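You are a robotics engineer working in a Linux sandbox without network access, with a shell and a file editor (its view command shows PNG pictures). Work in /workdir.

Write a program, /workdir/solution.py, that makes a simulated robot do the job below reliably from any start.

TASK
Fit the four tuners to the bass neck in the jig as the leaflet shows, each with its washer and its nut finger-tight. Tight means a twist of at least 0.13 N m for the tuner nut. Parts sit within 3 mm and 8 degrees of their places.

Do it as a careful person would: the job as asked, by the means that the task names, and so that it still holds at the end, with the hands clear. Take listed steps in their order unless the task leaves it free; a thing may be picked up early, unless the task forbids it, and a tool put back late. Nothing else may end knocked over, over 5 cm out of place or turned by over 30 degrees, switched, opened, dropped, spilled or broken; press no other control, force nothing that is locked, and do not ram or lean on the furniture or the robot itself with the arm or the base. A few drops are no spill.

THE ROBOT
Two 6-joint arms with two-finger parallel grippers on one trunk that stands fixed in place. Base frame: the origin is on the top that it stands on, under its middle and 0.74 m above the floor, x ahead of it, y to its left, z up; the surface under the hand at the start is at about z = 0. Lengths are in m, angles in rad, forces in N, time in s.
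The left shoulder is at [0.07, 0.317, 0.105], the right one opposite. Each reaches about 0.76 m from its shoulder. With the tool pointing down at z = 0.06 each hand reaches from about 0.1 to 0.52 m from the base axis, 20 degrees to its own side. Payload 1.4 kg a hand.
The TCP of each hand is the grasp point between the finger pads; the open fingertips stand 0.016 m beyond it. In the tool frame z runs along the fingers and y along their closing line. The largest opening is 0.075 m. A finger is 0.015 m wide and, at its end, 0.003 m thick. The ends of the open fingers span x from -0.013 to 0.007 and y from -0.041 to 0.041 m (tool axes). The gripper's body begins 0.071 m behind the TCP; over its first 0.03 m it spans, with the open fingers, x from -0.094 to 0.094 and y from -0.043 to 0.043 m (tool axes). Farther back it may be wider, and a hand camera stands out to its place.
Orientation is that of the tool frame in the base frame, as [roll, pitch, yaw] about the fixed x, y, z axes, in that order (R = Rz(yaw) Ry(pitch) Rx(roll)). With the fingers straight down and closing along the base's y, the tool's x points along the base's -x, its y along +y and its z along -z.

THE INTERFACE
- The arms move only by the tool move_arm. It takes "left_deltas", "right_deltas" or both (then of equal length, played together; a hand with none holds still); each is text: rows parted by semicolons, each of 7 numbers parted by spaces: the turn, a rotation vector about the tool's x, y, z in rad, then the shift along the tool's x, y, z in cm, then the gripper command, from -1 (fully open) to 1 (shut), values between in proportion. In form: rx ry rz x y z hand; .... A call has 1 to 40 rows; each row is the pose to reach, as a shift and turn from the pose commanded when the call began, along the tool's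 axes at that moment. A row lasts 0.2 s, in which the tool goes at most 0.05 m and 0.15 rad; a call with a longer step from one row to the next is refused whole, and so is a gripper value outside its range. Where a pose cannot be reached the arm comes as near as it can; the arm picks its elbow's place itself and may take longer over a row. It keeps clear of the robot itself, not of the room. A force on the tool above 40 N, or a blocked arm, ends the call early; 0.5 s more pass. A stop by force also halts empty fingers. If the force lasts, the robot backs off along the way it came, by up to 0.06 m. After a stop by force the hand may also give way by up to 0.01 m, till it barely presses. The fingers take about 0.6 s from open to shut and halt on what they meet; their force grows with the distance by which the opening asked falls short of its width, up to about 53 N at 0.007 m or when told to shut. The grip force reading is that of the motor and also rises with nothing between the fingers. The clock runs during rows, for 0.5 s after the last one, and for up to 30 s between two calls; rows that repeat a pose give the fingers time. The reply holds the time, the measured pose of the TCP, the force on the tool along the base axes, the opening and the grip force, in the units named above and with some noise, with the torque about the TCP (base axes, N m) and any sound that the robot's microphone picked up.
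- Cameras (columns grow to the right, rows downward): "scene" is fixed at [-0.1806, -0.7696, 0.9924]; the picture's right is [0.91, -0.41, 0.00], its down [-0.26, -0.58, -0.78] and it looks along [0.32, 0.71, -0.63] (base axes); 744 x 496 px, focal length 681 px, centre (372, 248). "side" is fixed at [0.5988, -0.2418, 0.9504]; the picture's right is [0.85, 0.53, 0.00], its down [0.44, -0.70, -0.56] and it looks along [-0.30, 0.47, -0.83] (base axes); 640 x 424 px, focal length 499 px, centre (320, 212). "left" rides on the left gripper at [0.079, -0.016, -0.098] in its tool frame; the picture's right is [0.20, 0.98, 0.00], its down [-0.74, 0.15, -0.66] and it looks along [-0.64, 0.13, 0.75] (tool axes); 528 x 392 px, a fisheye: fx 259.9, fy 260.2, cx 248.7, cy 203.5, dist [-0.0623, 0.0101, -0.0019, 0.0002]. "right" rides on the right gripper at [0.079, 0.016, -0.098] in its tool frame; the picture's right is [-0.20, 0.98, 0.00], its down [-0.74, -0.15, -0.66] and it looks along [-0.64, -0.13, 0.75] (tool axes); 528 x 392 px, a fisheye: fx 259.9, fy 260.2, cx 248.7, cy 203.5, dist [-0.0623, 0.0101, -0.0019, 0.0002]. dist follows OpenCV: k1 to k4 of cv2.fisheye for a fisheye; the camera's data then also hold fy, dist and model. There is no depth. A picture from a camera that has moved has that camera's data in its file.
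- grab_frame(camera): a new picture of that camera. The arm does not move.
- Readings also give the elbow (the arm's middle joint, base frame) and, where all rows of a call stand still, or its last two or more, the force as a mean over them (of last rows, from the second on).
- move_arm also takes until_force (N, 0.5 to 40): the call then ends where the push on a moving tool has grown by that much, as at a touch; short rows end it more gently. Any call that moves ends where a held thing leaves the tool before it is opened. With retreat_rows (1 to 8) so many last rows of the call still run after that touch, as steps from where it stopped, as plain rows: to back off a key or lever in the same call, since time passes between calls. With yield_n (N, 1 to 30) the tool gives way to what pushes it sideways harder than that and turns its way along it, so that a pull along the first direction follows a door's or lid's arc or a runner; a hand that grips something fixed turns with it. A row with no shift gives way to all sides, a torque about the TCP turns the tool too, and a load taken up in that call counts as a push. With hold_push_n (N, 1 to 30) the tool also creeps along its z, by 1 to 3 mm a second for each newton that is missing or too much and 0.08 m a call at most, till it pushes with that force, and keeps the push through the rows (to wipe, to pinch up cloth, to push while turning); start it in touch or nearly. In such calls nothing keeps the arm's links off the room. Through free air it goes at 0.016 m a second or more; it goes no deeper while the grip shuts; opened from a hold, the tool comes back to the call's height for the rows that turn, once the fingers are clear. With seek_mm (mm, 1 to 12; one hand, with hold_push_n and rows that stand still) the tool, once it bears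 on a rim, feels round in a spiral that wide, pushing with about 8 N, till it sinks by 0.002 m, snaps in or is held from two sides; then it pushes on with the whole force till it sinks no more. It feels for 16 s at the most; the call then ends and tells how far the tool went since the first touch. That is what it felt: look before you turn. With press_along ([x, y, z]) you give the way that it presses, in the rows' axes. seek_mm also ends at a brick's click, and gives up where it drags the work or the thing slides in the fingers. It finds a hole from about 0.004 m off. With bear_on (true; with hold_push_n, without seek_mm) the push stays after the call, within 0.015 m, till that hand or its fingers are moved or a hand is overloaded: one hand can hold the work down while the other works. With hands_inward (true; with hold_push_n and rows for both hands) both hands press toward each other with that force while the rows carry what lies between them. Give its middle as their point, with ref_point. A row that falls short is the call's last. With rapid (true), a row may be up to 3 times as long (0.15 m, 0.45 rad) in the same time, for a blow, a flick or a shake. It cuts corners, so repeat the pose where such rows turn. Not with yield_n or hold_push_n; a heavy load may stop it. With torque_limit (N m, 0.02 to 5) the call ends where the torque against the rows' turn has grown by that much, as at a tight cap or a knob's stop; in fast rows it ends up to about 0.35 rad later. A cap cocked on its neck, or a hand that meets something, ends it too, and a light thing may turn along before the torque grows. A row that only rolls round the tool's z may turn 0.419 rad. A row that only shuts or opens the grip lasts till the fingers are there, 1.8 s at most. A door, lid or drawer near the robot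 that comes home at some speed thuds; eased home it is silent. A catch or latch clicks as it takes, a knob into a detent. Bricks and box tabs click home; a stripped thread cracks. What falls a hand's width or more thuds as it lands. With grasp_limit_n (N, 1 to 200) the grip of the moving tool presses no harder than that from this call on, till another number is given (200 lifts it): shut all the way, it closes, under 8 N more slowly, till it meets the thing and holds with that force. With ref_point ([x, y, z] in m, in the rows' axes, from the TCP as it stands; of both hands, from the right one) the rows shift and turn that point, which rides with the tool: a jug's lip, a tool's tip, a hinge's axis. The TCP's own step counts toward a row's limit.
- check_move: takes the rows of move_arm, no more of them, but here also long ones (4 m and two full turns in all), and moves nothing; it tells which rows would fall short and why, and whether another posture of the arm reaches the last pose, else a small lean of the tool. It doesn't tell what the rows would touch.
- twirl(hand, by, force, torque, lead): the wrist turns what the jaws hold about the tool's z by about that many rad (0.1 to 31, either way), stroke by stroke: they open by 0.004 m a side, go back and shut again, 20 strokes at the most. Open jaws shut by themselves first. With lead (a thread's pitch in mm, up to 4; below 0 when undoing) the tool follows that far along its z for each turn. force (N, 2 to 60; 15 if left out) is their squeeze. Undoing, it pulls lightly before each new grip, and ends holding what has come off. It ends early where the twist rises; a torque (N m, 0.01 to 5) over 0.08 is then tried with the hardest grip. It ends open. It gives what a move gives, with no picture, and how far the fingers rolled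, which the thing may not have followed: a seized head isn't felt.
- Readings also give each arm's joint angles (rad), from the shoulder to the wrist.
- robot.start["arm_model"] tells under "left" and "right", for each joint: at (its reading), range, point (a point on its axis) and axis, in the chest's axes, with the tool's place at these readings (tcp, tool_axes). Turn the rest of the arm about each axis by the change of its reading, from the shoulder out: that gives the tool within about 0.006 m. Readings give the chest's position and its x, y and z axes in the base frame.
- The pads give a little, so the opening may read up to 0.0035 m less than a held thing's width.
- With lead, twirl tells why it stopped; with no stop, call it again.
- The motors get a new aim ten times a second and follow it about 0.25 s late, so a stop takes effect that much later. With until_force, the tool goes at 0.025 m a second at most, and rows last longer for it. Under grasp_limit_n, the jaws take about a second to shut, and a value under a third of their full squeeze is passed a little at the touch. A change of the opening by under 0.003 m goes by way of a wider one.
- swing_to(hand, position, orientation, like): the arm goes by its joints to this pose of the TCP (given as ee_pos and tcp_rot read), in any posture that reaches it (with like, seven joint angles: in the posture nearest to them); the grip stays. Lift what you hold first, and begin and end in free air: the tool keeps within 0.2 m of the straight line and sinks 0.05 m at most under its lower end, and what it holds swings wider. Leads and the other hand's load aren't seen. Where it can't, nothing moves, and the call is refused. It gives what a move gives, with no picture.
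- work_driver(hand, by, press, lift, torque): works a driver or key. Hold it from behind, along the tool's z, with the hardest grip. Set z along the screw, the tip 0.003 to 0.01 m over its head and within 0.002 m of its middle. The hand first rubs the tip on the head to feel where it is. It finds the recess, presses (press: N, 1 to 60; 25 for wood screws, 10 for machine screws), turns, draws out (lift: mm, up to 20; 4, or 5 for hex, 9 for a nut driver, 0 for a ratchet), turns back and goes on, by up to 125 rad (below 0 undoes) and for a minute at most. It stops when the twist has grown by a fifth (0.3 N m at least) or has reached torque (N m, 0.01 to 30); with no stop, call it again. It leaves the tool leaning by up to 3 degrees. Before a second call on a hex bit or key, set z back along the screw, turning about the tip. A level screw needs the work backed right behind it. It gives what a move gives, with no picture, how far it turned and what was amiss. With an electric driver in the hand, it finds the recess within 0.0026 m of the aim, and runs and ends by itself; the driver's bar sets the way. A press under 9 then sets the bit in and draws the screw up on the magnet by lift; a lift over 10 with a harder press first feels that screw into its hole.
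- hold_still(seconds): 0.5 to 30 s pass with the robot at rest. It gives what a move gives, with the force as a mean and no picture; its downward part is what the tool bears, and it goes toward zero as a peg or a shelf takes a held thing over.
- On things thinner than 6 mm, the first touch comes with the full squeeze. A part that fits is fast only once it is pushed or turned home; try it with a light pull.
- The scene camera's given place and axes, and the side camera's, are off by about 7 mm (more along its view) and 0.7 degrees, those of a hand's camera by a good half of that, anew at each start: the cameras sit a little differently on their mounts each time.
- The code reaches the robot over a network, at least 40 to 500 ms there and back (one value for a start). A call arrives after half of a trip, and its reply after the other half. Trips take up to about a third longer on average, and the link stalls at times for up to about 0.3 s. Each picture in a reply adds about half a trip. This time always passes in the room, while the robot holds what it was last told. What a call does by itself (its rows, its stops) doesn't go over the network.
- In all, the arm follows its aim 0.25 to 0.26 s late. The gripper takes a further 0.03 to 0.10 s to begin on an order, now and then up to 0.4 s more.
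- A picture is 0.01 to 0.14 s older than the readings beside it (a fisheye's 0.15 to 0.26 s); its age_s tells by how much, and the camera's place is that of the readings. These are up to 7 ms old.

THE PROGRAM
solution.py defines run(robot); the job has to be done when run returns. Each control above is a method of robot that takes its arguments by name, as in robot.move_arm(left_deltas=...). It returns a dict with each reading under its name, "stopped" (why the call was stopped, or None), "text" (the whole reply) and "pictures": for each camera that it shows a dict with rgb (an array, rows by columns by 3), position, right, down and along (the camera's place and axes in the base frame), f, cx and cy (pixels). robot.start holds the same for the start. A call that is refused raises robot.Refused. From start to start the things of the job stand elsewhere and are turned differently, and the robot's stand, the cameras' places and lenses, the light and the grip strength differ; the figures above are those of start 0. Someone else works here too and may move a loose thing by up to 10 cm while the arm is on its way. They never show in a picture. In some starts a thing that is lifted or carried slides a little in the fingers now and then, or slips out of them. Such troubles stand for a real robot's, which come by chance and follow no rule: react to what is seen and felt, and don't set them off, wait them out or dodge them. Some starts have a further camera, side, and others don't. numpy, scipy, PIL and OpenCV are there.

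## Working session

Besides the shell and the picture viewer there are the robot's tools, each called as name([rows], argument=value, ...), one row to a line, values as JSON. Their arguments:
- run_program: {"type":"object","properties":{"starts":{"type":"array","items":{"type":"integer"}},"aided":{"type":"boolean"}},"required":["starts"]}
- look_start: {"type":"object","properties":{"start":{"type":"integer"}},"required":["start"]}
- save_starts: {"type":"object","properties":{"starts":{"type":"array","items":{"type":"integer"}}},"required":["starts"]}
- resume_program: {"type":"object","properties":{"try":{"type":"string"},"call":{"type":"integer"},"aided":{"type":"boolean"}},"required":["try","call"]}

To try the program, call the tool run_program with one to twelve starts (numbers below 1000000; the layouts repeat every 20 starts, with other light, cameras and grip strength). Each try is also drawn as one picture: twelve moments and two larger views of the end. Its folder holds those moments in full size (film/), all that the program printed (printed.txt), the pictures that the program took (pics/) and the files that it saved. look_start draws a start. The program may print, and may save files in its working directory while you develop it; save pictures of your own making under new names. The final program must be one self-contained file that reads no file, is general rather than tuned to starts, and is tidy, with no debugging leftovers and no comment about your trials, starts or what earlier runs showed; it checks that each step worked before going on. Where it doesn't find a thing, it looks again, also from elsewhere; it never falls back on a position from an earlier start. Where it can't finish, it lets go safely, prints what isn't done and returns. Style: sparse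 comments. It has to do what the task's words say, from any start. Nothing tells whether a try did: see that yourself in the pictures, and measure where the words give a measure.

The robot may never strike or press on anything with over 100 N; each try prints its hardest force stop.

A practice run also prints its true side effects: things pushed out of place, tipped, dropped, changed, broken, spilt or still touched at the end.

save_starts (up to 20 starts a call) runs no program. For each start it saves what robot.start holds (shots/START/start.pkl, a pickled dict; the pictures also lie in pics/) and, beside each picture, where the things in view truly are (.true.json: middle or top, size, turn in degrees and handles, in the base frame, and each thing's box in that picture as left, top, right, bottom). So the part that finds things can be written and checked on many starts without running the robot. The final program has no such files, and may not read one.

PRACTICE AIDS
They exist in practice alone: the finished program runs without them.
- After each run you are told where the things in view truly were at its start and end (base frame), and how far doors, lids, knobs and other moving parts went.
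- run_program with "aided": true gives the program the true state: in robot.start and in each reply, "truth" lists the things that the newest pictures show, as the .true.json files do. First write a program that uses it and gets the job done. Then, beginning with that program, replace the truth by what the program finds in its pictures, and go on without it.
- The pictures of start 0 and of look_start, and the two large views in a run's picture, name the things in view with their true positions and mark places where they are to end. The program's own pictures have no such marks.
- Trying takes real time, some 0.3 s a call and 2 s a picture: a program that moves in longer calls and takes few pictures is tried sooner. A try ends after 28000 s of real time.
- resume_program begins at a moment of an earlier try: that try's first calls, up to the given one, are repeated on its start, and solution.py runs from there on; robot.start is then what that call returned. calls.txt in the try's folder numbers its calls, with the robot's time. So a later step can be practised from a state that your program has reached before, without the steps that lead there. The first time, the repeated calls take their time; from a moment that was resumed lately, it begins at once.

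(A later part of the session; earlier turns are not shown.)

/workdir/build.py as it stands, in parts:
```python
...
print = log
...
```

View /workdir/v/a.png

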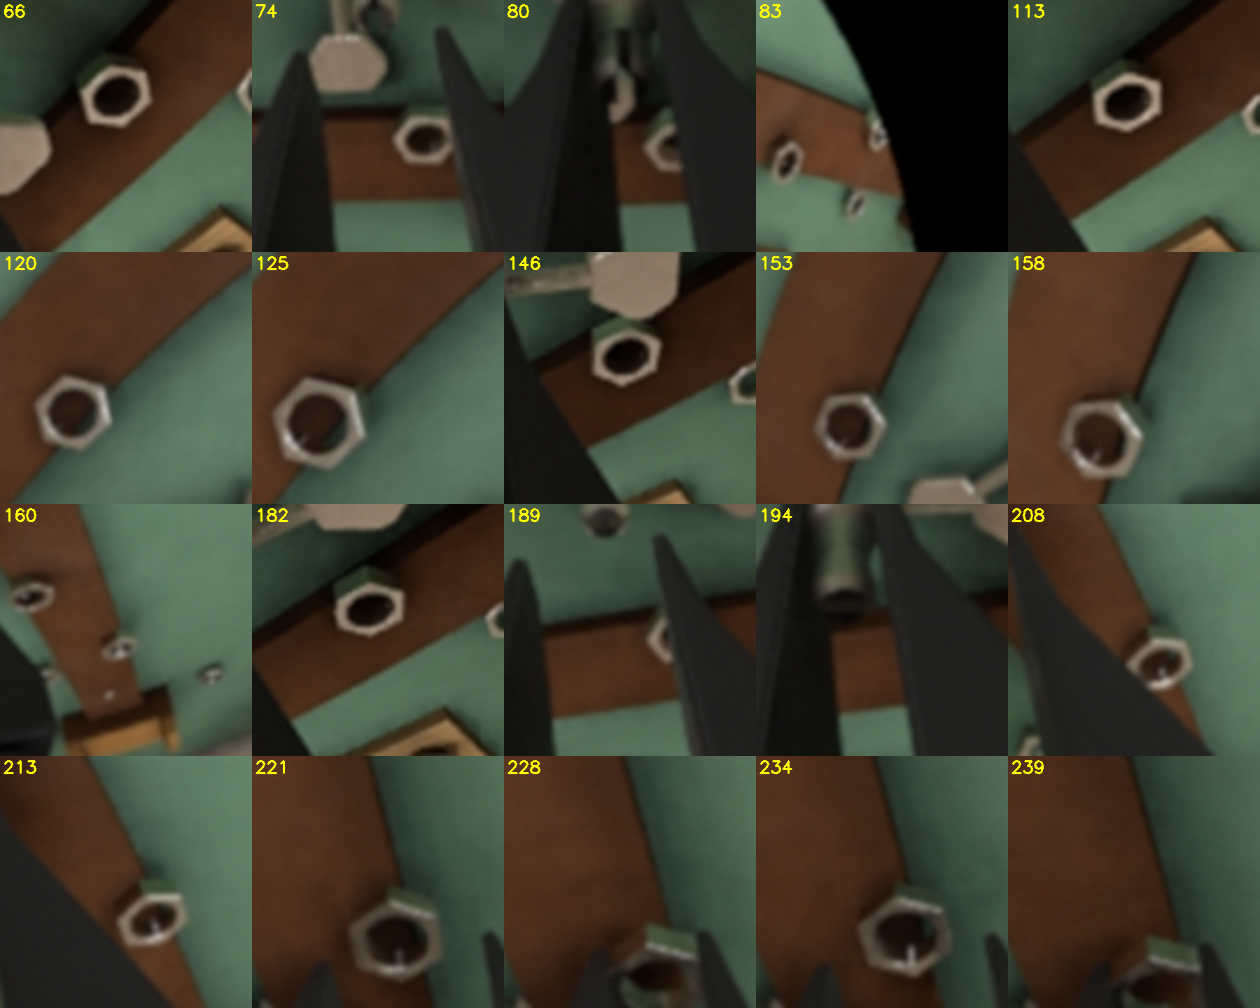

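run_program(starts=[93,89])

```text
start 93: the program ran to its end; ended at 453 s after 208 calls; force stops 0; side effects: none; picture: runs/034_start93/film.png
truly, at the start (base frame, m): bass neck middle [0.475, -0.005, 0.016], turned -89.0 degrees; bass tuner middle [0.365, 0.299, 0.027], turned -90.0 degrees; tuner washer middle [0.345, 0.076, 0.016], turned 88.0 degrees; bass tuner middle [0.322, 0.38, 0.027], turned 27.0 degrees; tuner washer middle [0.344, 0.036, 0.016], turned 88.0 degrees; bass tuner middle [0.505, 0.351, 0.027], turned 55.0 degrees; tuner washer middle [0.343, -0.004, 0.016], turned 88.0 degrees; bass tuner middle [0.357, 0.225, 0.027], turned -43.0 degrees; tuner washer middle [0.341, -0.044, 0.016], turned 88.0 degrees; tuner nut middle [0.24, 0.113, 0.014], turned -5.0 degrees; tuner nut middle [0.185, 0.23, 0.004], turned -107.0 degrees; tuner nut middle [0.27, 0.035, 0.014], turned 100.0 degrees; tuner nut middle [0.284, 0.144, 0.009], turned 27.0 degrees; scrap tray middle [0.392, -0.395, 0.016], turned -90.0 degrees; blown tube middle [0.247, -0.405, 0.052], turned -90.0 degrees; tube rest middle [0.247, -0.405, 0.01], turned -90.0 degrees
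truly, at the end (base frame, m): bass neck middle [0.475, -0.005, 0.016], turned -89.0 degrees; bass tuner middle [0.213, -0.206, 0.039], turned 89.0 degrees; tuner washer middle [0.345, 0.076, 0.016], turned 88.0 degrees; bass tuner middle [0.301, -0.137, 0.039], turned -89.0 degrees; tuner washer middle [0.344, 0.036, 0.016], turned 88.0 degrees; bass tuner middle [0.213, -0.148, 0.039], turned 91.0 degrees; tuner washer middle [0.343, -0.004, 0.016], turned 88.0 degrees; bass tuner middle [0.301, -0.196, 0.039], turned -89.0 degrees; tuner washer middle [0.341, -0.044, 0.016], turned 88.0 degrees; tuner nut middle [0.173, 0.099, 0.004], turned -9.0 degrees; tuner nut middle [0.185, 0.23, 0.004], turned -107.0 degrees; tuner nut middle [0.173, 0.039, 0.004], turned 109.0 degrees; tuner nut middle [0.113, 0.109, 0.004], turned -49.0 degrees; peg board middle [0.362, 0.015, 0.01], turned -92.0 degrees; blown tube middle [0.247, -0.405, 0.052], turned -90.0 degrees; tube rest middle [0.247, -0.405, 0.01], turned -90.0 degrees

start 89: the program ran to its end; ended at 583 s after 230 calls; force stops 0; side effects: none; picture: runs/034_start89/film.png
truly, at the start (base frame, m): bass neck middle [0.466, 0.034, 0.016], turned -91.0 degrees; bass tuner middle [0.314, 0.317, 0.027], turned -90.0 degrees; tuner washer middle [0.342, 0.055, 0.016], turned 90.0 degrees; bass tuner middle [0.442, 0.374, 0.027], turned -104.0 degrees; tuner washer middle [0.342, 0.015, 0.016], turned 90.0 degrees; bass tuner middle [0.367, 0.238, 0.027], turned -144.0 degrees; tuner washer middle [0.341, -0.025, 0.016], turned 90.0 degrees; bass tuner middle [0.364, 0.127, 0.027], turned -100.0 degrees; tuner washer middle [0.341, -0.065, 0.016], turned 90.0 degrees; tuner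 nut middle [0.373, -0.124, 0.004], turned 93.0 degrees; tuner nut middle [0.271, 0.205, 0.014], turned -86.0 degrees; tuner nut middle [0.241, 0.081, 0.014], turned -96.0 degrees; tuner nut middle [0.283, -0.046, 0.009], turned -1.0 degrees; scrap tray middle [0.392, -0.395, 0.016], turned -90.0 degrees; blown tube middle [0.247, -0.405, 0.052], turned -90.0 degrees; tube rest middle [0.247, -0.405, 0.01], turned -90.0 degrees
truly, at the end (base frame, m): bass neck middle [0.466, 0.034, 0.016], turned -91.0 degrees; bass tuner middle [0.301, -0.138, 0.039], turned -89.0 degrees; tuner washer middle [0.342, 0.055, 0.016], turned 90.0 degrees; bass tuner middle [0.301, -0.195, 0.039], turned -89.0 degrees; tuner washer middle [0.342, 0.015, 0.016], turned 90.0 degrees; bass tuner middle [0.213, -0.148, 0.039], turned 89.0 degrees; tuner washer middle [0.341, -0.025, 0.016], turned 90.0 degrees; bass tuner middle [0.213, -0.206, 0.039], turned 89.0 degrees; tuner washer middle [0.341, -0.065, 0.016], turned 90.0 degrees; tuner nut middle [0.373, -0.124, 0.004], turned 93.0 degrees; tuner nut middle [0.121, 0.108, 0.004], turned -110.0 degrees; tuner nut middle [0.171, 0.079, 0.004], turned -71.0 degrees; tuner nut middle [0.171, -0.041, 0.004], turned 69.0 degrees; peg board middle [0.36, -0.005, 0.01], turned -90.0 degrees; blown tube middle [0.247, -0.405, 0.052], turned -90.0 degrees; tube rest middle [0.247, -0.405, 0.01], turned -90.0 degrees
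```

```bash
cd /workdir; grep -v "look" runs/034_start93/log.txt | cut -c1-200 | tail -50; echo ======; grep -v "look" runs/034_start89/log.txt | cut -c1-200
```

```text
[143 316]  carry [56, 60, 84, 87, 90, 93, 85, 87, 89, 90, 91, 92, 82, 82, 82, 82, 81, 80, 78, 77, 75, 72, 80, 77, 74, 70, 66]
[145 321]  hold 0.83 [ 0.   0.4 -0.   1.1  0.5  0.1] 12.5
[146 323]  put [-0.2 -0.5  0.2] [ 1.2 -0.2  3.7]
[148 326] fetch tuner right 0.48 [179.   99.1   0. ] 0
[151 336]  confirm tuner 0.69 [-1.   0.8 -0.  -0.   0.   1.3]
[152 338]  down [ 0.4 -0.3  2.6] [-0.1  0.7  0.4]
[153 339]  grip tuner 12.4 [ 0.3 -0.7  1.1] [0.5 0.7 2.1]
[155 341]  hold 0.81 [-0.2  0.7 -0.1 -0.8 -1.3  0.2] 12.4
[155 341]  carry [52, 55, 57, 60, 62, 64, 65, 67, 67, 68, 68, 68, 78, 77, 76, 74, 72, 80, 78, 85, 82]
[157 346]  hold 0.86 [-0.8  0.2  0.1  1.7  0.3  0.4] 12.4
[158 350]  settle [0.6 0.7 0.8] [ 0.9  1.1  0.7 -0.3  1.2  0.4]
[162 359]  home 3 1 [ 2.1 -1.6 -1.4 -0.4 -0.6  0.1] [-0.3 -0.3  0.1]
[165 364] MARK seat_tuner
[165 364] shift Nut right 0.01 [276.3  35.3  10. ] 0
[167 369]  confirm nut 0.96 [-0.  -0.2  0.   0.  -0.  -0.1]
[168 372]  down [-0.8  0.1  3.3] [-0.1  0.5  0.7]
[169 376]  settle [-0.4  0.5  1.4] [ 0.4  0.6  1.3  0.4  0.1 -0.3]
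[170 377]  grip nut 17.9 [-0.4  0.6  1.5] [ 0.1  0.2 -0.2]
[172 378]  hold 0.54 [-0.5 -0.1  1.9  0.4 -0.4 -0.6] 17.9
[172 378]  to [180.  40.   0.]
[172 378]  carry [42, 42, 43, 43, 43, 43, 42, 42]
[174 383]  put [-0.9  0.5  1.1] [0.1 0.4 0.5]
[177 387] MARK tidy
[177 387] shift Nut right 0.27 [246.9 112.6  10. ] 5
[179 394]  confirm nut 0.82 [-0.1  0.1  0.   0.  -0.   2.9]
[180 396]  down [0.1 1.3 7.9] [0.4 0.1 1.1]
[181 400]  settle [-1.2 -0.3  1. ] [ 0.7  0.   3.4 -0.3  0.8  0.3]
[182 401]  grip nut 18.3 [-0.9 -0.7  1.4] [-1.1 -3.1 -0.4]
[184 403]  hold 0.77 [-1.4  0.5 -0.3 -0.1 -1.9 -0.9] 18.3
[184 403]  to [180. 100.   0.]
[184 403]  carry [43, 44, 44, 44, 44, 43]
[186 408]  put [-0.9  1.3  4.2] [-0.1 -0.4  0.4]
[187 411]  settle [-0.9  0.2  1.6] [ 0.2  0.2  1.9  0.3 -0.9  0. ]
[190 415] MARK tidy
[190 415] shift Nut left 1.29 [295.2 143.2  -0. ] 0
[193 426]  confirm nut 0.91 [-0.1 -0.8 -0.  -0.  -0.   1. ]
[194 428]  down [-0.   0.4  0.7] [-0.4 -0.2  0.7]
[195 429]  grip nut 19.8 [0.4 0.2 0.1] [ 0.4 -0.3  2.6]
[197 430]  hold 0.51 [-0.1 -0.2  0.1  0.7  1.9  0.6] 19.8
[197 430]  to [120. 110.   0.]
[197 430]  carry [44, 45, 46, 47, 47, 47, 48, 38, 37, 37, 37, 36, 36, 45, 44]
[199 437]  put [ 0.1 -1.2  0.1] [-0.8 -0.1  1.5]
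[202 441] MARK tidy
[207 450]  tuner 1 0.84 [-0.6 -0.3  0.  -0.   0.  -0.1]
[207 450]  tuner 0 0.96 [-0.4 -0.3 -0.   0.   0.   0.6]
[207 450]  tuner 3 1.0 [-0.9 -0.7 -0.   0.   0.   1.4]
[207 450]  tuner 2 0.95 [-0.3  0.2 -0.   0.   0.   0.7]
[208 453] MARK check_tuners
[208 453] STOPPED EARLY
[208 453] END
======
[5 10] right jig [ 256. -180.] 0.75
[11 20] neck [ 462.8 -163.5] 0.84
[11 20] board [358.9 -13.5] 0.9
[22 41] left jig [ 256. -216.] 0.81
[33 74] MARK survey
[33 74] parts W[340 -73  16] W[340 -33  16] W[340   7  16] W[340  47  16] T[292 316  27] T[358 251  27] T[344 129  27] T[421 377  27] L[282 -54   9] N[ 372 -132    4] N[239  73  13] N[269 197  13]
[33 74] rake LeaningNut left 13.91 [282.  -54.4   8.9] [16.2 11.7  0. ] [11, 11, 11, 11, 11, 11, 11, 11, 3, 3]
[37 86]  settle [0.4 0.5 1.1] [-0.4 -1.1  4.8 -2.1 -0.5  0.1]
[38 92]  raked [-4.3 -3.3  4.2] [ 0.1 -2.   1.9]
[40 95] MARK tidy
[40 95] seek [282.  -54.4   8.9]
[48 120] MARK seek
[48 120] parts W[340 -73  16] W[340 -33  16] W[340   7  16] W[340  47  16] T[292 316  27] T[358 251  27] T[344 129  27] T[421 377  27] N[ 372 -132    4] N[239  73  13] N[269 197  13] N[287 -52   3]
[48 120] shift Tuner left 0.3 [343.6 129.3  -0. ] 0
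[51 134]  confirm tuner 0.0 [0. 0. 0. 0. 0. 0.]
[51 134]  shaded 0.0 [0. 0. 0. 0. 0. 0.]
[52 134]  confirm tuner 0.0 [0. 0. 0. 0. 0. 0.]
[52 134]  shaded 0.0 [0. 0. 0. 0. 0. 0.]
[52 134] Trouble: a tuner is no longer where it was.
[54 139] MARK recover
[54 139] seek [343.6 129.3  27. ]
[61 155] MARK seek
[61 155] parts W[340 -73  16] W[340 -33  16] W[340   7  16] W[340  47  16] T[292 316  27] T[358 251  27] T[421 377  27] N[ 372 -132    4] N[239  73  13] N[269 197  13] N[287 -52   3] T[333 188  27]
[61 155] shift Tuner left 0.32 [332.8 188.5  -0. ] 0
[63 165]  confirm tuner 0.83 [-0.2  0.3 -0.   0.   0.  -0.2]
[64 169]  down [ 1.  -1.9  1.4] [ 0.1 -0.5  0.7]
[65 170]  grip tuner 12.6 [ 1.1 -2.1  1.1] [ 0.4 -0.4  2.8]
[67 172]  hold 0.79 [-0.7  0.6  0.1 -1.   1.1 -0.3] 12.6
[67 172]  to [170.  90.   0.]
[67 172]  carry [64, 64, 65, 65, 65, 65, 65, 75, 75, 75, 75, 74, 74]
[69 177]  hold 0.91 [-0.2 -0.1  0.   0.5  0.1 -0.1] 12.6
[70 180]  put [ 0.2 -0.7  0.3] [-0.2  0.9 -1. ]
[72 183] fetch tuner right 0.72 [169.3  89.    0. ] 0
[75 195]  confirm tuner 0.91 [-0.2  0.1  0.   0.   0.  -0.1]
[76 198]  down [0.6 0.3 3.6] [-0.7  0.   0. ]
[77 202]  settle [0.3 1.2 0.7] [-0.2  1.8  0.4 -0.7 -0.5  0.1]
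[78 204]  grip tuner 12.9 [0.8 0.7 0.8] [ 0.1  0.2 -0.4]
[80 206]  hold 0.84 [ 0.5 -0.4 -0.1  0.1 -0.3  0.7] 12.9
[80 206]  carry [63, 64, 65, 67, 68, 68, 69, 70, 60, 71, 71, 72, 72, 72, 72, 72, 72, 72, 71, 71, 70, 70, 69, 68, 77, 76, 75, 73]
[82 213]  hold 0.89 [-0.4  0.7 -0.2  0.3  1.6 -1.3] 12.9
[83 218]  settle [1.1 0.6 0.1] [ 1.6  3.4 -0.8 -0.2  1.6 -0.2]
[84 222]  settle [ 0.3  0.4 -0.5] [ 2.2  3.1 -0.3 -1.5  2.1 -0.2]
[88 232]  home 1 1 [-0.8 -1.1 -0.1 -0.4 -0.1 -0.1] [ 0.6 -0.9  0.3]
[91 236] MARK seat_tuner
[91 236] shift Tuner left 0.3 [358.4 250.7  -0. ] 0
[94 246]  confirm tuner 0.89 [ 0.2  0.2 -0.   0.   0.   0.3]
[95 249]  down [ 1.  -0.7  1.3] [-0.1  0.3  0.7]
[96 250]  grip tuner 12.6 [ 1.4 -0.3  0.7] [ 1.1 -0.3  2.5]
[98 252]  hold 0.91 [-0.7  0.2 -0.1 -0.3  1.1  0.2] 12.6
[98 252]  to [170.  90.   0.]
[98 252]  carry [54, 55, 55, 56, 56, 56, 66, 66, 66, 66, 66, 66, 66, 76, 76, 76, 55, 65, 64]
[100 257]  hold 0.85 [ 0.1 -0.3 -0.1  0.6 -0.8  0.2] 12.6
[101 260]  put [ 1.  -1.6  0.5] [-0.6  1.1  0. ]
[103 263] fetch tuner right 0.48 [170.1  88.2   0. ] 0
[106 274]  confirm tuner 0.83 [ 0.6  0.3 -0.   0.   0.   0.3]
[107 278]  down [-1.1  1.   2.7] [-0.1  0.5  1.8]
[108 281]  settle [-0.1  0.3  1.3] [ 0.1  0.6  1.6 -0.1  0.2 -0. ]
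[109 283]  grip tuner 12.7 [-0.4  0.4  1.3] [-0.5  0.2 -0.3]
[111 285]  hold 0.85 [ 0.1 -0.5 -0.1 -0.8 -0.4  0.7] 12.7
[111 285]  carry [55, 57, 59, 61, 63, 64, 65, 66, 66, 67, 67, 66, 76, 75, 73, 72, 80, 77, 75]
[113 289]  hold 0.87 [-0.  -0.2 -0.2 -0.6  0.4 -1.3] 12.7
[114 294]  settle [1.1 0.6 0.6] [-0.5  1.8  0.3 -0.4 -0.5 -0.7]
[115 298]  settle [-0.3  0.6  0.7] [ 0.2  1.  -0.2  0.1 -0.5  0.2]
[119 308]  home 3 1 [-0.2 -1.7 -0.1 -0.3 -0.1  0.3] [1.8 1.4 1.7]
[122 312] MARK seat_tuner
[122 312] shift Tuner left 0.3 [292.4 315.9  -0. ] 0
[125 325]  confirm tuner 0.85 [ 0.2 -0.1 -0.   0.  -0.   0.2]
[126 328]  down [ 0.4 -0.8  0.6] [-0.1  0.1  0.9]
[127 330]  grip tuner 12.7 [ 0.2 -0.5  0.3] [-0.2 -0.3  0.7]
[129 332]  hold 0.78 [ 1.3  0.4 20.4 -0.1 -0.6  5.8] 9.4
[129 332]  to [170.  90.   0.]
[129 332]  carry [117, 117, 117, 117, 117, 117, 117, 117, 117, 117, 117, 97, 87, 87, 87, 87, 87, 87, 87, 87]
[131 338]  hold 0.84 [ 0.8  0.2 -0.   1.4 -1.9  0.7] 9.4
[132 340]  put [ 0.6 -0.3 -0.5] [ 0.  -0.1 -0.8]
[134 344] fetch tuner right 0.49 [169.8  89.3   0. ] 0
[137 353]  confirm tuner 0.83 [ 0.1  1.8 -0.  -0.   0.  -1. ]
[138 356]  down [0.8 1.2 3.2] [0.9 0.3 1.4]
[139 360]  settle [-1.1 -0.5  0.5] [ 0.4  0.9  2.5  0.4 -0.2  0.8]
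[140 362]  grip tuner 12.7 [-1.4 -0.4  0.5] [-0.7 -2.  -0. ]
[142 363]  hold 0.93 [-0.2  0.  -0.1 -0.1  0.2  0.4] 12.7
[142 363]  carry [54, 55, 55, 55, 55, 66, 66, 66, 66, 66, 66, 66, 66, 66, 66, 65, 75, 75, 75, 74]
[144 369]  hold 0.75 [ 0.1 -0.  -0.1  0.3  0.1  0.5] 12.7
[145 373]  settle [-1.4  2.7  0.5] [ 1.7  0.9  1.3 -0.5 -1.3  1.2]
[146 377]  settle [-0.3  2.2 -0.1] [ 1.7  0.7  0.7 -1.7 -3.5  2.3]
[147 381]  settle [-1.1  0.5  0.7] [ 1.3  1.6 -1.8  1.6 -5.4  2.6]
[151 391]  home 2 1 [ 1.7 -0.5 -1.1 -0.1 -0.5 -0.1] [1.1 1.2 0.8]
[154 396] MARK seat_tuner
[154 396] shift Tuner left 0.5 [421.  377.2  -0. ] 0
[157 407]  confirm tuner 0.82 [ 0.4  0.6 -0.   0.   0.   0. ]
[158 410]  down [ 2.  -0.6  2.7] [0.2 0.6 0.5]
[159 414]  settle [ 2.1 -0.8  2.4] [ 0.7  1.3 -1.6  1.1 -0.   0.6]
[160 416]  grip tuner 12.6 [ 1.9 -0.2  2.4] [1.5 0.2 0.3]
[162 418]  hold 0.78 [-0.6 -0.3 -0.1 -0.1 -0.6  0.2] 12.6
[162 418]  to [170.  90.   0.]
[162 418]  carry [63, 84, 85, 86, 87, 87, 88, 88, 89, 69, 59, 59, 59, 69, 69, 69, 68, 78, 77, 77, 76, 75, 74, 63]
[164 424]  hold 0.77 [-0.6  0.1 -0.2  0.2  0.3 -0.4] 12.6
[165 427]  put [ 1.7 -0.6 -0.3] [0.5 0.4 0. ]
[167 430] fetch tuner right 0.47 [171.5  89.5   0. ] 0
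[170 440]  confirm tuner 0.85 [-0.5  0.2  0.  -0.  -0.   0.2]
[171 443]  down [0.8 0.7 3.2] [-0.5  0.9  1.8]
[172 447]  settle [-1.4  0.3  1.5] [ 0.4  0.9  1.1  1.1 -1.1  0.1]
[173 448]  grip tuner 12.8 [-1.  -0.1  1.5] [-1.  -1.6 -0. ]
[175 450]  hold 0.84 [ 0.1  0.5 -0.1  1.   0.1  0.9] 12.8
[175 450]  carry [52, 53, 64, 65, 66, 67, 68, 68, 68, 69, 69, 89, 110, 119, 119, 127, 126, 125, 124, 103, 82]
[177 455]  hold 0.81 [-0.1 -0.2  0.  -0.1 -0.3  0.4] 12.8
[178 459]  settle [0.1 2.2 0.9] [ 0.9  1.2  0.4 -0.1 -0.8  2.2]
[179 463]  settle [-0.9  0.9  0.1] [ 1.5 -0.2  1.4 -0.7 -1.3  2.5]
[180 467]  settle [-0.1 -1.4  0.3] [-0.2  0.6  0.2  1.6 -1.8  2.1]
[184 477]  home 0 1 [ 0.8 -0.5 -0.9 -0.3 -0.1 -0.2] [ 0.3  0.4 -0.3]
[187 482] MARK seat_tuner
[187 482] shift Nut right 0.77 [286.7 -51.5  -0. ] 0
[189 488]  confirm nut 0.9 [-0.4  0.6  0.  -0.  -0.   0.8]
[190 490]  down [0.6 0.4 2.3] [-0.2 -0.3  1.2]
[191 494]  settle [-0.7  0.3  0.6] [ 0.2  1.1  1.9  0.2 -0.8 -0.3]
[192 496]  grip nut 20.7 [-0.7  0.3  0.6] [-1.  -0.8  0.1]
[194 497]  hold 0.57 [ 0.6 -0.2  0.1  0.1 -0.4  0.3] 20.7
[194 497]  to [170. -50.   0.]
[194 497]  carry [44, 44, 45, 45, 45, 45, 45, 45, 35, 35, 44, 44]
[196 505]  put [-0.5  1.   1.5] [0.2 0.8 1.3]
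[199 509] MARK tidy
[199 509] shift Nut right 0.08 [239.1  72.7  10. ] 0
[201 516]  confirm nut 0.94 [-0.3 -0.   0.   0.  -0.   0.3]
[202 519]  down [-1.   1.4  4.2] [-0.3 -1.2  0.5]
[203 523]  settle [-0.7 -0.2  1.1] [ 0.1  0.3  2.7 -0.  -0.5 -0.4]
[204 524]  grip nut 18.3 [-0.7 -0.2  1.4] [-1.3 -3.  -0.4]
[206 526]  hold 0.67 [-0.2  0.3 -0.  -0.  -0.1 -0.1] 18.3
[206 526]  to [170.  70.   0.]
[206 526]  carry [43, 43, 43, 43, 43, 43, 43]
[208 532]  put [0.1 1.5 2.2] [-0.1  0.2  1.3]
[209 536]  settle [0.  1.2 1.2] [-0.2  2.2 -1.   1.1 -0.7  1.3]
[212 540] MARK tidy
[212 540] shift Nut left 0.51 [269.3 197.   10. ] 0
[215 552]  confirm nut 0.98 [ 0.5  0.7  0.  -0.  -0.   1.2]
[216 555]  down [-0.5 -0.3  0. ] [-0.8 -0.1  1.7]
[217 556]  grip nut 17.8 [-0.6 -0.2  0. ] [-0.2 -0.5  0.7]
[219 558]  hold 0.53 [ 0.5 -0.3  0.1 -0.  -0.1 -0.6] 17.8
[219 558]  to [120. 100.   0.]
[219 558]  carry [72, 72, 52, 42, 42, 42, 42, 42, 42, 42, 42, 42, 42]
[221 564]  put [ 0.2  0.1 -0. ] [0.  0.8 0.6]
[224 568] MARK tidy
[229 580]  tuner 2 0.96 [-0.3 -0.3 -0.  -0.   0.   1.1]
[229 580]  tuner 3 0.94 [-0.6 -0.3 -0.   0.   0.  -0.5]
[229 580]  tuner 0 0.94 [-0.4  0.2 -0.   0.   0.   0.8]
[229 580]  tuner 1 0.74 [-0.6  0.4  0.  -0.  -0.   0.3]
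[230 583] MARK check_tuners
[230 583] STOPPED EARLY
[230 583] END
```

```bash
cd /workdir; export OMP_NUM_THREADS=1 OPENBLAS_NUM_THREADS=1; cat rp.py; cat runs/033_start89/printed.txt; python - <<'E'
import glob,os
fs=sorted(glob.glob('/workdir/runs/033_start89/pics/*_[lr]*.png'),key=lambda f:int(os.path.basename(f).split('_')[0]))
print(' '.join(os.path.basename(f)[:-4].replace('_left','L').replace('_right','R') for f in fs[:130]))
E
cat src/d_arm.py
```

```text
"""dev only: replay a run offline with the current code; keeps every look"""
import core,tap,sys,os
from viz import *
np.set_printoptions(precision=1,suppress=True,linewidth=170,legacy='1.25')
def replay(run,fn=None,quiet=True):
    R=tap.Replay(run); src=f'/workdir/runs/{run}/from.txt'; b=tap.undump(open(src).read(),vars(core),R) if os.path.exists(src) else core.Job(R); core.mark=lambda j,w:j.call('hold_still',seconds=.5); b.looks=[]; look=b.look
    core.print=core.log=(lambda *a,**k:None) if quiet else (lambda *a,**k:print(f'[{R.n}]',*a))
    def keep(arm,*a,**k):
        T0=arm.tool; v=look(arm,*a,**k); v.arm=arm; v.tool=arm.tool; v.jump=gap(arm.tool,T0)*np.repeat([1000,57.3],3); v.n=R.n; v.x=b.estimate.x.copy(); v.rgb=np.clip(v.layers[0][...,:3],0,255).astype('u1')
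        v.items=[(m.shape,b.estimate.pose(n)) for n,m in b.estimate.marks.items() if m.shape is not None]; v.parts=[copy.copy(p) for p in b.parts]; b.looks.append(v); return v
    b.look=keep
    try: (fn or (lambda b:b.work()))(b)
    except tap.End as e: print('end of log',e)
    return b

import re
def own(run):
    exec(open(f'/workdir/runs/{run}/solution.py').read().split('\nimport sys, traceback')[0],vars(core))
def at_mark(run,n):
    """the job at the last MARK at or before call n, with a replay robot standing there"""
    marks=[(int(a),int(t)) for a,t in re.findall(r'^\[(\d+) (\d+)\] MARK',open(f'/workdir/runs/{run}/log.txt').read(),re.M) if int(a)<=n]
    R=tap.Replay(run)
    while R.n<marks[-1][0]:
        e=next(R._g)
        if not isinstance(e[2],str): R.n+=1; R.t=e[2].get('time_s',R.t)
    return tap.undump(f'/workdir/runs/{run}/ck_{R.t:.1f}.pkl',vars(core),R)
def upto(run,a,n,quiet=True):
    """replay from the mark before call a up to call n; returns the job with .looks"""
    try: b=at_mark(run,a); fn=b.work
    except IndexError: b=core.Job(tap.Replay(run)); fn=lambda:(b.wake(),b.work())
    R=b.robot; b.looks=[]; look=b.look; core.mark=lambda j,w:j.call('hold_still',seconds=.5)
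    core.print=core.log=(lambda *a,**k:None) if quiet else (lambda *a,**k:print(f'[{R.n}]',*a))
    def keep(arm,*a,**k):
        v=look(arm,*a,**k); v.arm=arm; v.tool=arm.tool; v.n=R.n; v.rgb=np.clip(v.layers[0][...,:3],0,255).astype('u1')
        v.items=[(m.shape,b.estimate.pose(n)) for n,m in b.estimate.marks.items() if m.shape is not None]; v.parts=[copy.copy(p) for p in b.parts]; b.looks.append(v)
        if R.n>=n: raise tap.End('done')
        return v
    b.look=keep
    try: fn()
    except tap.End as e: pass
    return b
Trouble: a tuner is no longer where it was.
Trouble: a tuner sits oddly in the fingers.
Trouble: something lies where a tuner is to be put down.
Trouble: something lies where a tuner is to be put down.
Trouble: something lies where a tuner is to be put down.
Trouble: something lies where a tuner is to be put down.
Trouble: something lies where a tuner is to be put down.
Trouble: something lies where a tuner is to be put down.
Trouble: something lies where a tuner is to be put down.
Trouble: something lies where a tuner is to be put down.
Trouble: something lies where a tuner is to be put down.
Trouble: a tuner is no longer where it was.
Trouble: a tuner does not sink into its pocket.
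Trouble: a tuner does not sink into its pocket.
Trouble: a tuner is no longer where it was.
All four tuners are fitted.
000L 000R 006R 009R 011R 014R 016R 019R 021R 024R 028L 030L 033L 035L 038L 040L 043L 053R 056R 058R 062L 067L 070L 077R 082R 085R 100L 104L 107L 115R 116R 121L 123L 125L 129R 135R 137R 151L 156L 158L 165R 170R 173R 184L 188L 190L 197R 202R 205R 207R 213R 220R 226R 233R 239R 246R 252R 259R 265R 274R 275R 279L 281L 284L 287R 291R 293R 304R 316R 327R 333R 337R 339R 351R 363R 373R 380R 384R 386R 397R 402R 408R 412R 421L 426L 433R 435R 437R 438R 441R 444R 446R 448R 452R 454R 460R 462R 464R 467R 471R 473R 479R 481R 483R 485R 489R 491R 497R 499R 501R 503R 507R 509R 515R 517R 519R 522R 526R 528R 535R 537R 539R 541R 548R 552R 554R 565R 567R 569R 571L
# ---------------------------------------------------------------- moving an arm

FRICTION = np.array([5, 10, 8, 6, 5, 6.5]) * MM
STIFFNESS = np.array([80, 80, 80, 30, 30, 30.])
DROOP = np.array([0, 2, 1.5, 0, 0, 0]) * MM
SHAKE = np.array([5, 10, -10, 9, 3, 8]) * MM
OPEN, SPARE, TIP, CAMERA = .075, .012, np.array([0, 0, .016]), (.079, 0, -.098)
WALLS = .4  # this far to the side, strange ground is taken for a wall


class Stopped(Trouble):
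    """The robot ended a move early."""


def paced(side, way, pace):
    """Rows of joint aims along the waypoints, easing in and out."""
    dense = np.vstack([np.linspace(a, b, 8, endpoint=False) for a, b in zip(way, way[1:])] + [way[-1]])
    poses = [forward(side, q) for q in dense]
    steps = np.array([gap(B, A) for A, B in zip(poses, poses[1:])])
    clock = np.r_[0, np.cumsum(np.maximum(norm(steps[:, :3]) / .04, norm(steps[:, 3:]) / .13) + 1e-9)] / pace
    n = int(clock[-1]) + 3
    speed = np.minimum(np.minimum(np.arange(1, n + 1), np.arange(n, 0, -1)), 2.5)
    times = np.cumsum(speed) / speed.sum() * clock[-1]
    return list(np.array([np.interp(times, clock, joint) for joint in dense.T]).T)


class Arm:
    def __init__(self, job, name):
        self.job, self.name = job, name
        self.side = 1 if name == 'right' else -1
        self.slots = slice(0, 30) if name == 'right' else slice(30, 60)
        self.q = None
        self.note(job.robot.start)
        self.aim, self.opening, self.home = self.q.copy(), OPEN, self.reading[:3, 3] - root(self.side)
        self.offsets, self.adrift = [], False
        self.carry(None)

    def carry(self, part, hold=None):
        self.part, self.hold, self.droop = part, hold, DROOP

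    def note(self, reply):
        self.reading = frame(reply[self.name + '_ee_pos'],
                             Rotation.from_euler('xyz', reply[self.name + '_tcp_rot']).as_rotvec())
        q, self.q = self.q, backward(self.side, self.reading)
        if q is not None:
            self.job.estimate.moved(self, np.maximum(abs(self.q - q) - .002, 0))
        self.width = reply[self.name + '_width']
        self.force = np.array(reply.get(self.name + '_mean force', reply[self.name + '_force']))  # log
        self.twist = reply[self.name + '_torque'][2]

    def frames(self, error):
        tool = true_tool(self.side, self.q, self.aim - self.q, error)
        return tool, tool @ camera_mount(self.side) @ frame(error[:3], error[3:6])

    @property
    def tool(self):
        return self.frames(self.job.estimate.x[self.slots])[0]

    @property
    def foot(self):
        return root(self.side) + self.job.estimate.x[self.slots][BASE][:3]

    def reach(self, points):
        return norm((points - self.foot)[..., :2])

    def pose(self, q):
        """Where the tool truly rests at these joint readings."""
        return true_tool(self.side, q, np.zeros(6), self.job.estimate.x[self.slots])

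    def joints(self, T):
        aim = T
        for _ in range(3):
            aim = nudged(aim, gap(T, self.pose(backward(self.side, aim))))
        return backward(self.side, aim)

    def leaned(self, T, margin=.05):
        """The pose nearest to T that the wrist allows: leaned outward, and moved off the arm's foot."""
        reach = self.reach(T[:3, 3])
        x, y = (T[:3, 3] - self.foot)[:2] / reach
        for lean in np.arange(0, 1, .04):
            off = .3 * max(lean - .4, 0) * (reach < .22)
            q = self.joints(nudged(T, np.array([off * x, off * y, 0, lean * y, -lean * x, 0])))
            if room(q, slice(1, 4)) > margin:
                return self.pose(np.clip(q, LOW, HIGH))
        raise Trouble('a place is out of reach')

    def outward(self, p):
        return np.arctan2(*(p - self.foot)[1::-1])

    def aim_for(self, q, push=0):
        """The aim at which the joints rest at q while the tool bears its load and pushes with this force."""
        T, force = forward(self.side, q), push + UP * (self.part.kind.weight if self.part else 0)
        rates = np.array([forward(self.side, q + step)[:3, 3] - T[:3, 3] for step in np.eye(6) * 1e-6]) * 1e6
        return q - self.droop + rates @ force / STIFFNESS

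    def play(self, path, **options):
        for first in range(0, len(path), 40):
            rows, base = path[first:first + 40], inv(forward(self.side, self.aim))
            steps = [gap(base @ forward(self.side, q), np.eye(4)) for q in rows]
            text = ';'.join(' '.join(f'{x:.5f}' for x in (*s[3:], *100 * s[:3], 1 - 2 * self.opening / OPEN))
                            for s in steps)
            reply = self.job.call('move_arm', **{self.name + '_deltas': text}, **options)
            self.aim = rows[-1]
            if reply['stopped'] or 'out of reach' in reply['text']:
                for arm in self.job.arms:
                    arm.aim, arm.adrift = arm.q.copy(), True
                log([line[:150] for line in reply['text'].split('\n') if 'reach' in line], self.force)
                raise Stopped(f"the {self.name} arm stopped: {reply['stopped'] or 'out of reach'}")
        return reply

    def anchor(self):
        """Sets the robot's own aim anew, which an early stop has left uncertain."""
        if self.adrift:
            T, self.adrift, self.droop = forward(self.side, self.aim), False, DROOP
            self.job.call('swing_to', hand=self.name, position=T[:3, 3].tolist(), like=np.insert(self.q, 2, 0).tolist(),
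                          orientation=Rotation.from_matrix(T[:3, :3]).as_euler('xyz').tolist())

    def grip(self, opening):
        self.opening = opening
        self.play([self.aim])

    def follow(self, *legs, pace=1., push=0, **options):
        """Goes through the poses of each leg; the aims lead the joints by their friction."""
        q, path = self.q, [self.aim]
        for poses in legs:
            way = [q] + [self.joints(T) for T in poses]
            if min(map(room, way[1:])) < min(room(q), 0) - .02:
                raise Trouble('a place is out of reach')
            if abs(way[-1] - q).max() > .002 or np.any(push):
                aims = [self.aim_for(b, push) + FRICTION * np.tanh((b - a) / .004) for a, b in zip(way, way[1:])]
                path += paced(self.side, path[-1:] + aims, pace)
            q = way[-1]
        self.play(path[1:] + path[-1:], **options)

    def straight(self, T, start=None):
        start = self.tool if start is None else start
        twist = gap(T, start)
        n = int(max(norm(twist[:3]) / .015, norm(twist[3:]) / .05)) + 1
        return [nudged(start, twist * (i + 1) / n) for i in range(n)]

    def line(self, T, pace=.4, push=0):
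        self.follow(self.straight(T), pace=pace, push=push)

    def miss(self, T, point=TIP):
        return at(self.tool, point) - at(T, point)

    def shake(self, aim, size=1., rows=12):
        """A fading tremble about an aim, which frees the joints from their friction."""
        tremble = [aim + SHAKE * size * s * (-1) ** i for i, s in enumerate(np.linspace(2, .3, rows))]
        self.play(paced(self.side, [self.aim, aim], .4)[1:-1] + tremble + [aim] * 2)

    def settle(self, T, within=.001, point=TIP, tries=3):
        for _ in range(tries):
            goal = self.joints(T)
            self.shake(self.aim_for(goal))
            self.droop = self.droop + .4 * np.clip(self.q - goal, -.01, .01)
            log(' settle', self.miss(T, point) / MM, self.droop / MM)
            if norm(self.miss(T, point) * [1, 1, .6]) < within:
                return
        self.adrift |= norm(self.miss(T, point)) > .003

    def take(self, picture):
        view = View(picture)
        seen = view.T @ inv(camera_mount(self.side))
        self.offsets.append(self.reading[:3, 3] - seen[:3, 3])
        self.q = backward(self.side, frame(np.median(self.offsets, 0)) @ seen)
        view.T = self.frames(self.job.estimate.x[self.slots])[1]
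        return view

    @property
    def holds(self):
        return self.part is not None and self.width > .45 * self.part.kind.width

    def hull(self, T):
        """The outermost points of the hand, its camera and the wrist."""
        wrist = at(T, -TCP)
        corners = at(T, [(-.094, -.043, -.071), (-.094, .043, -.071), (0, -.06, -.07), (0, .06, -.07), (.11, 0, -.09)])
        return np.r_[corners, at(flat(*wrist, self.outward(wrist)), [(.085, -.03, 0), (.085, .03, 0)])]

    def cramped(self, T):
        """Whether the hand would come too near the arm's own foot or the trunk, or the elbow too near the wall."""
        camera, trunk = at(T, CAMERA), (self.job.right.foot + self.job.left.foot) / 2 - (.06, 0, 0)
        q = backward(self.side, T)
        beside = self.foot + (.12, .06 + (.02 + UPPER * np.sin(q[1])) * np.sin(self.side * q[0]), 0)
        return (self.reach(at(T, -TCP)) < .148 or (self.reach(camera) < .095 and camera[2] < .2)
                or (q[1] < 0 and beside[1] > WALLS and self.job.strangeness(beside[None])[0] > 0)
                or (T[2, 3] < .08 and norm((self.hull(T) - trunk)[:, :2]).min() < .085))

    def solids(self):
        return [at(self.tool, solid) for solid in hand_solids(self.width)]
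```

```bash
cd /workdir; export OMP_NUM_THREADS=1 OPENBLAS_NUM_THREADS=1; cat > tmp/pics.py <<'E'
import sys,glob,os,cv2,numpy as np
run=sys.argv[1]; ims=[]
for n in sys.argv[2].split(','):
    f=glob.glob(f'/workdir/runs/{run}/pics/{int(n):03d}_[lr]*.png')[0]; im=cv2.imread(f)[60:360,110:410]; im=cv2.resize(im,None,fx=1.2,fy=1.2,interpolation=cv2.INTER_CUBIC); cv2.putText(im,n,(4,24),0,.8,(0,255,255),2); ims.append(im)
while len(ims)%5: ims.append(ims[0]*0)
cv2.imwrite('/workdir/v/a.png',np.vstack([np.hstack(ims[i:i+5]) for i in range(0,len(ims),5)]))
E
python tmp/pics.py 033_start89 197,202,205,207,213,220,259,265,274,279,287,291,293,304,316,327,333,337,339,351
```

```text
(no output)
```

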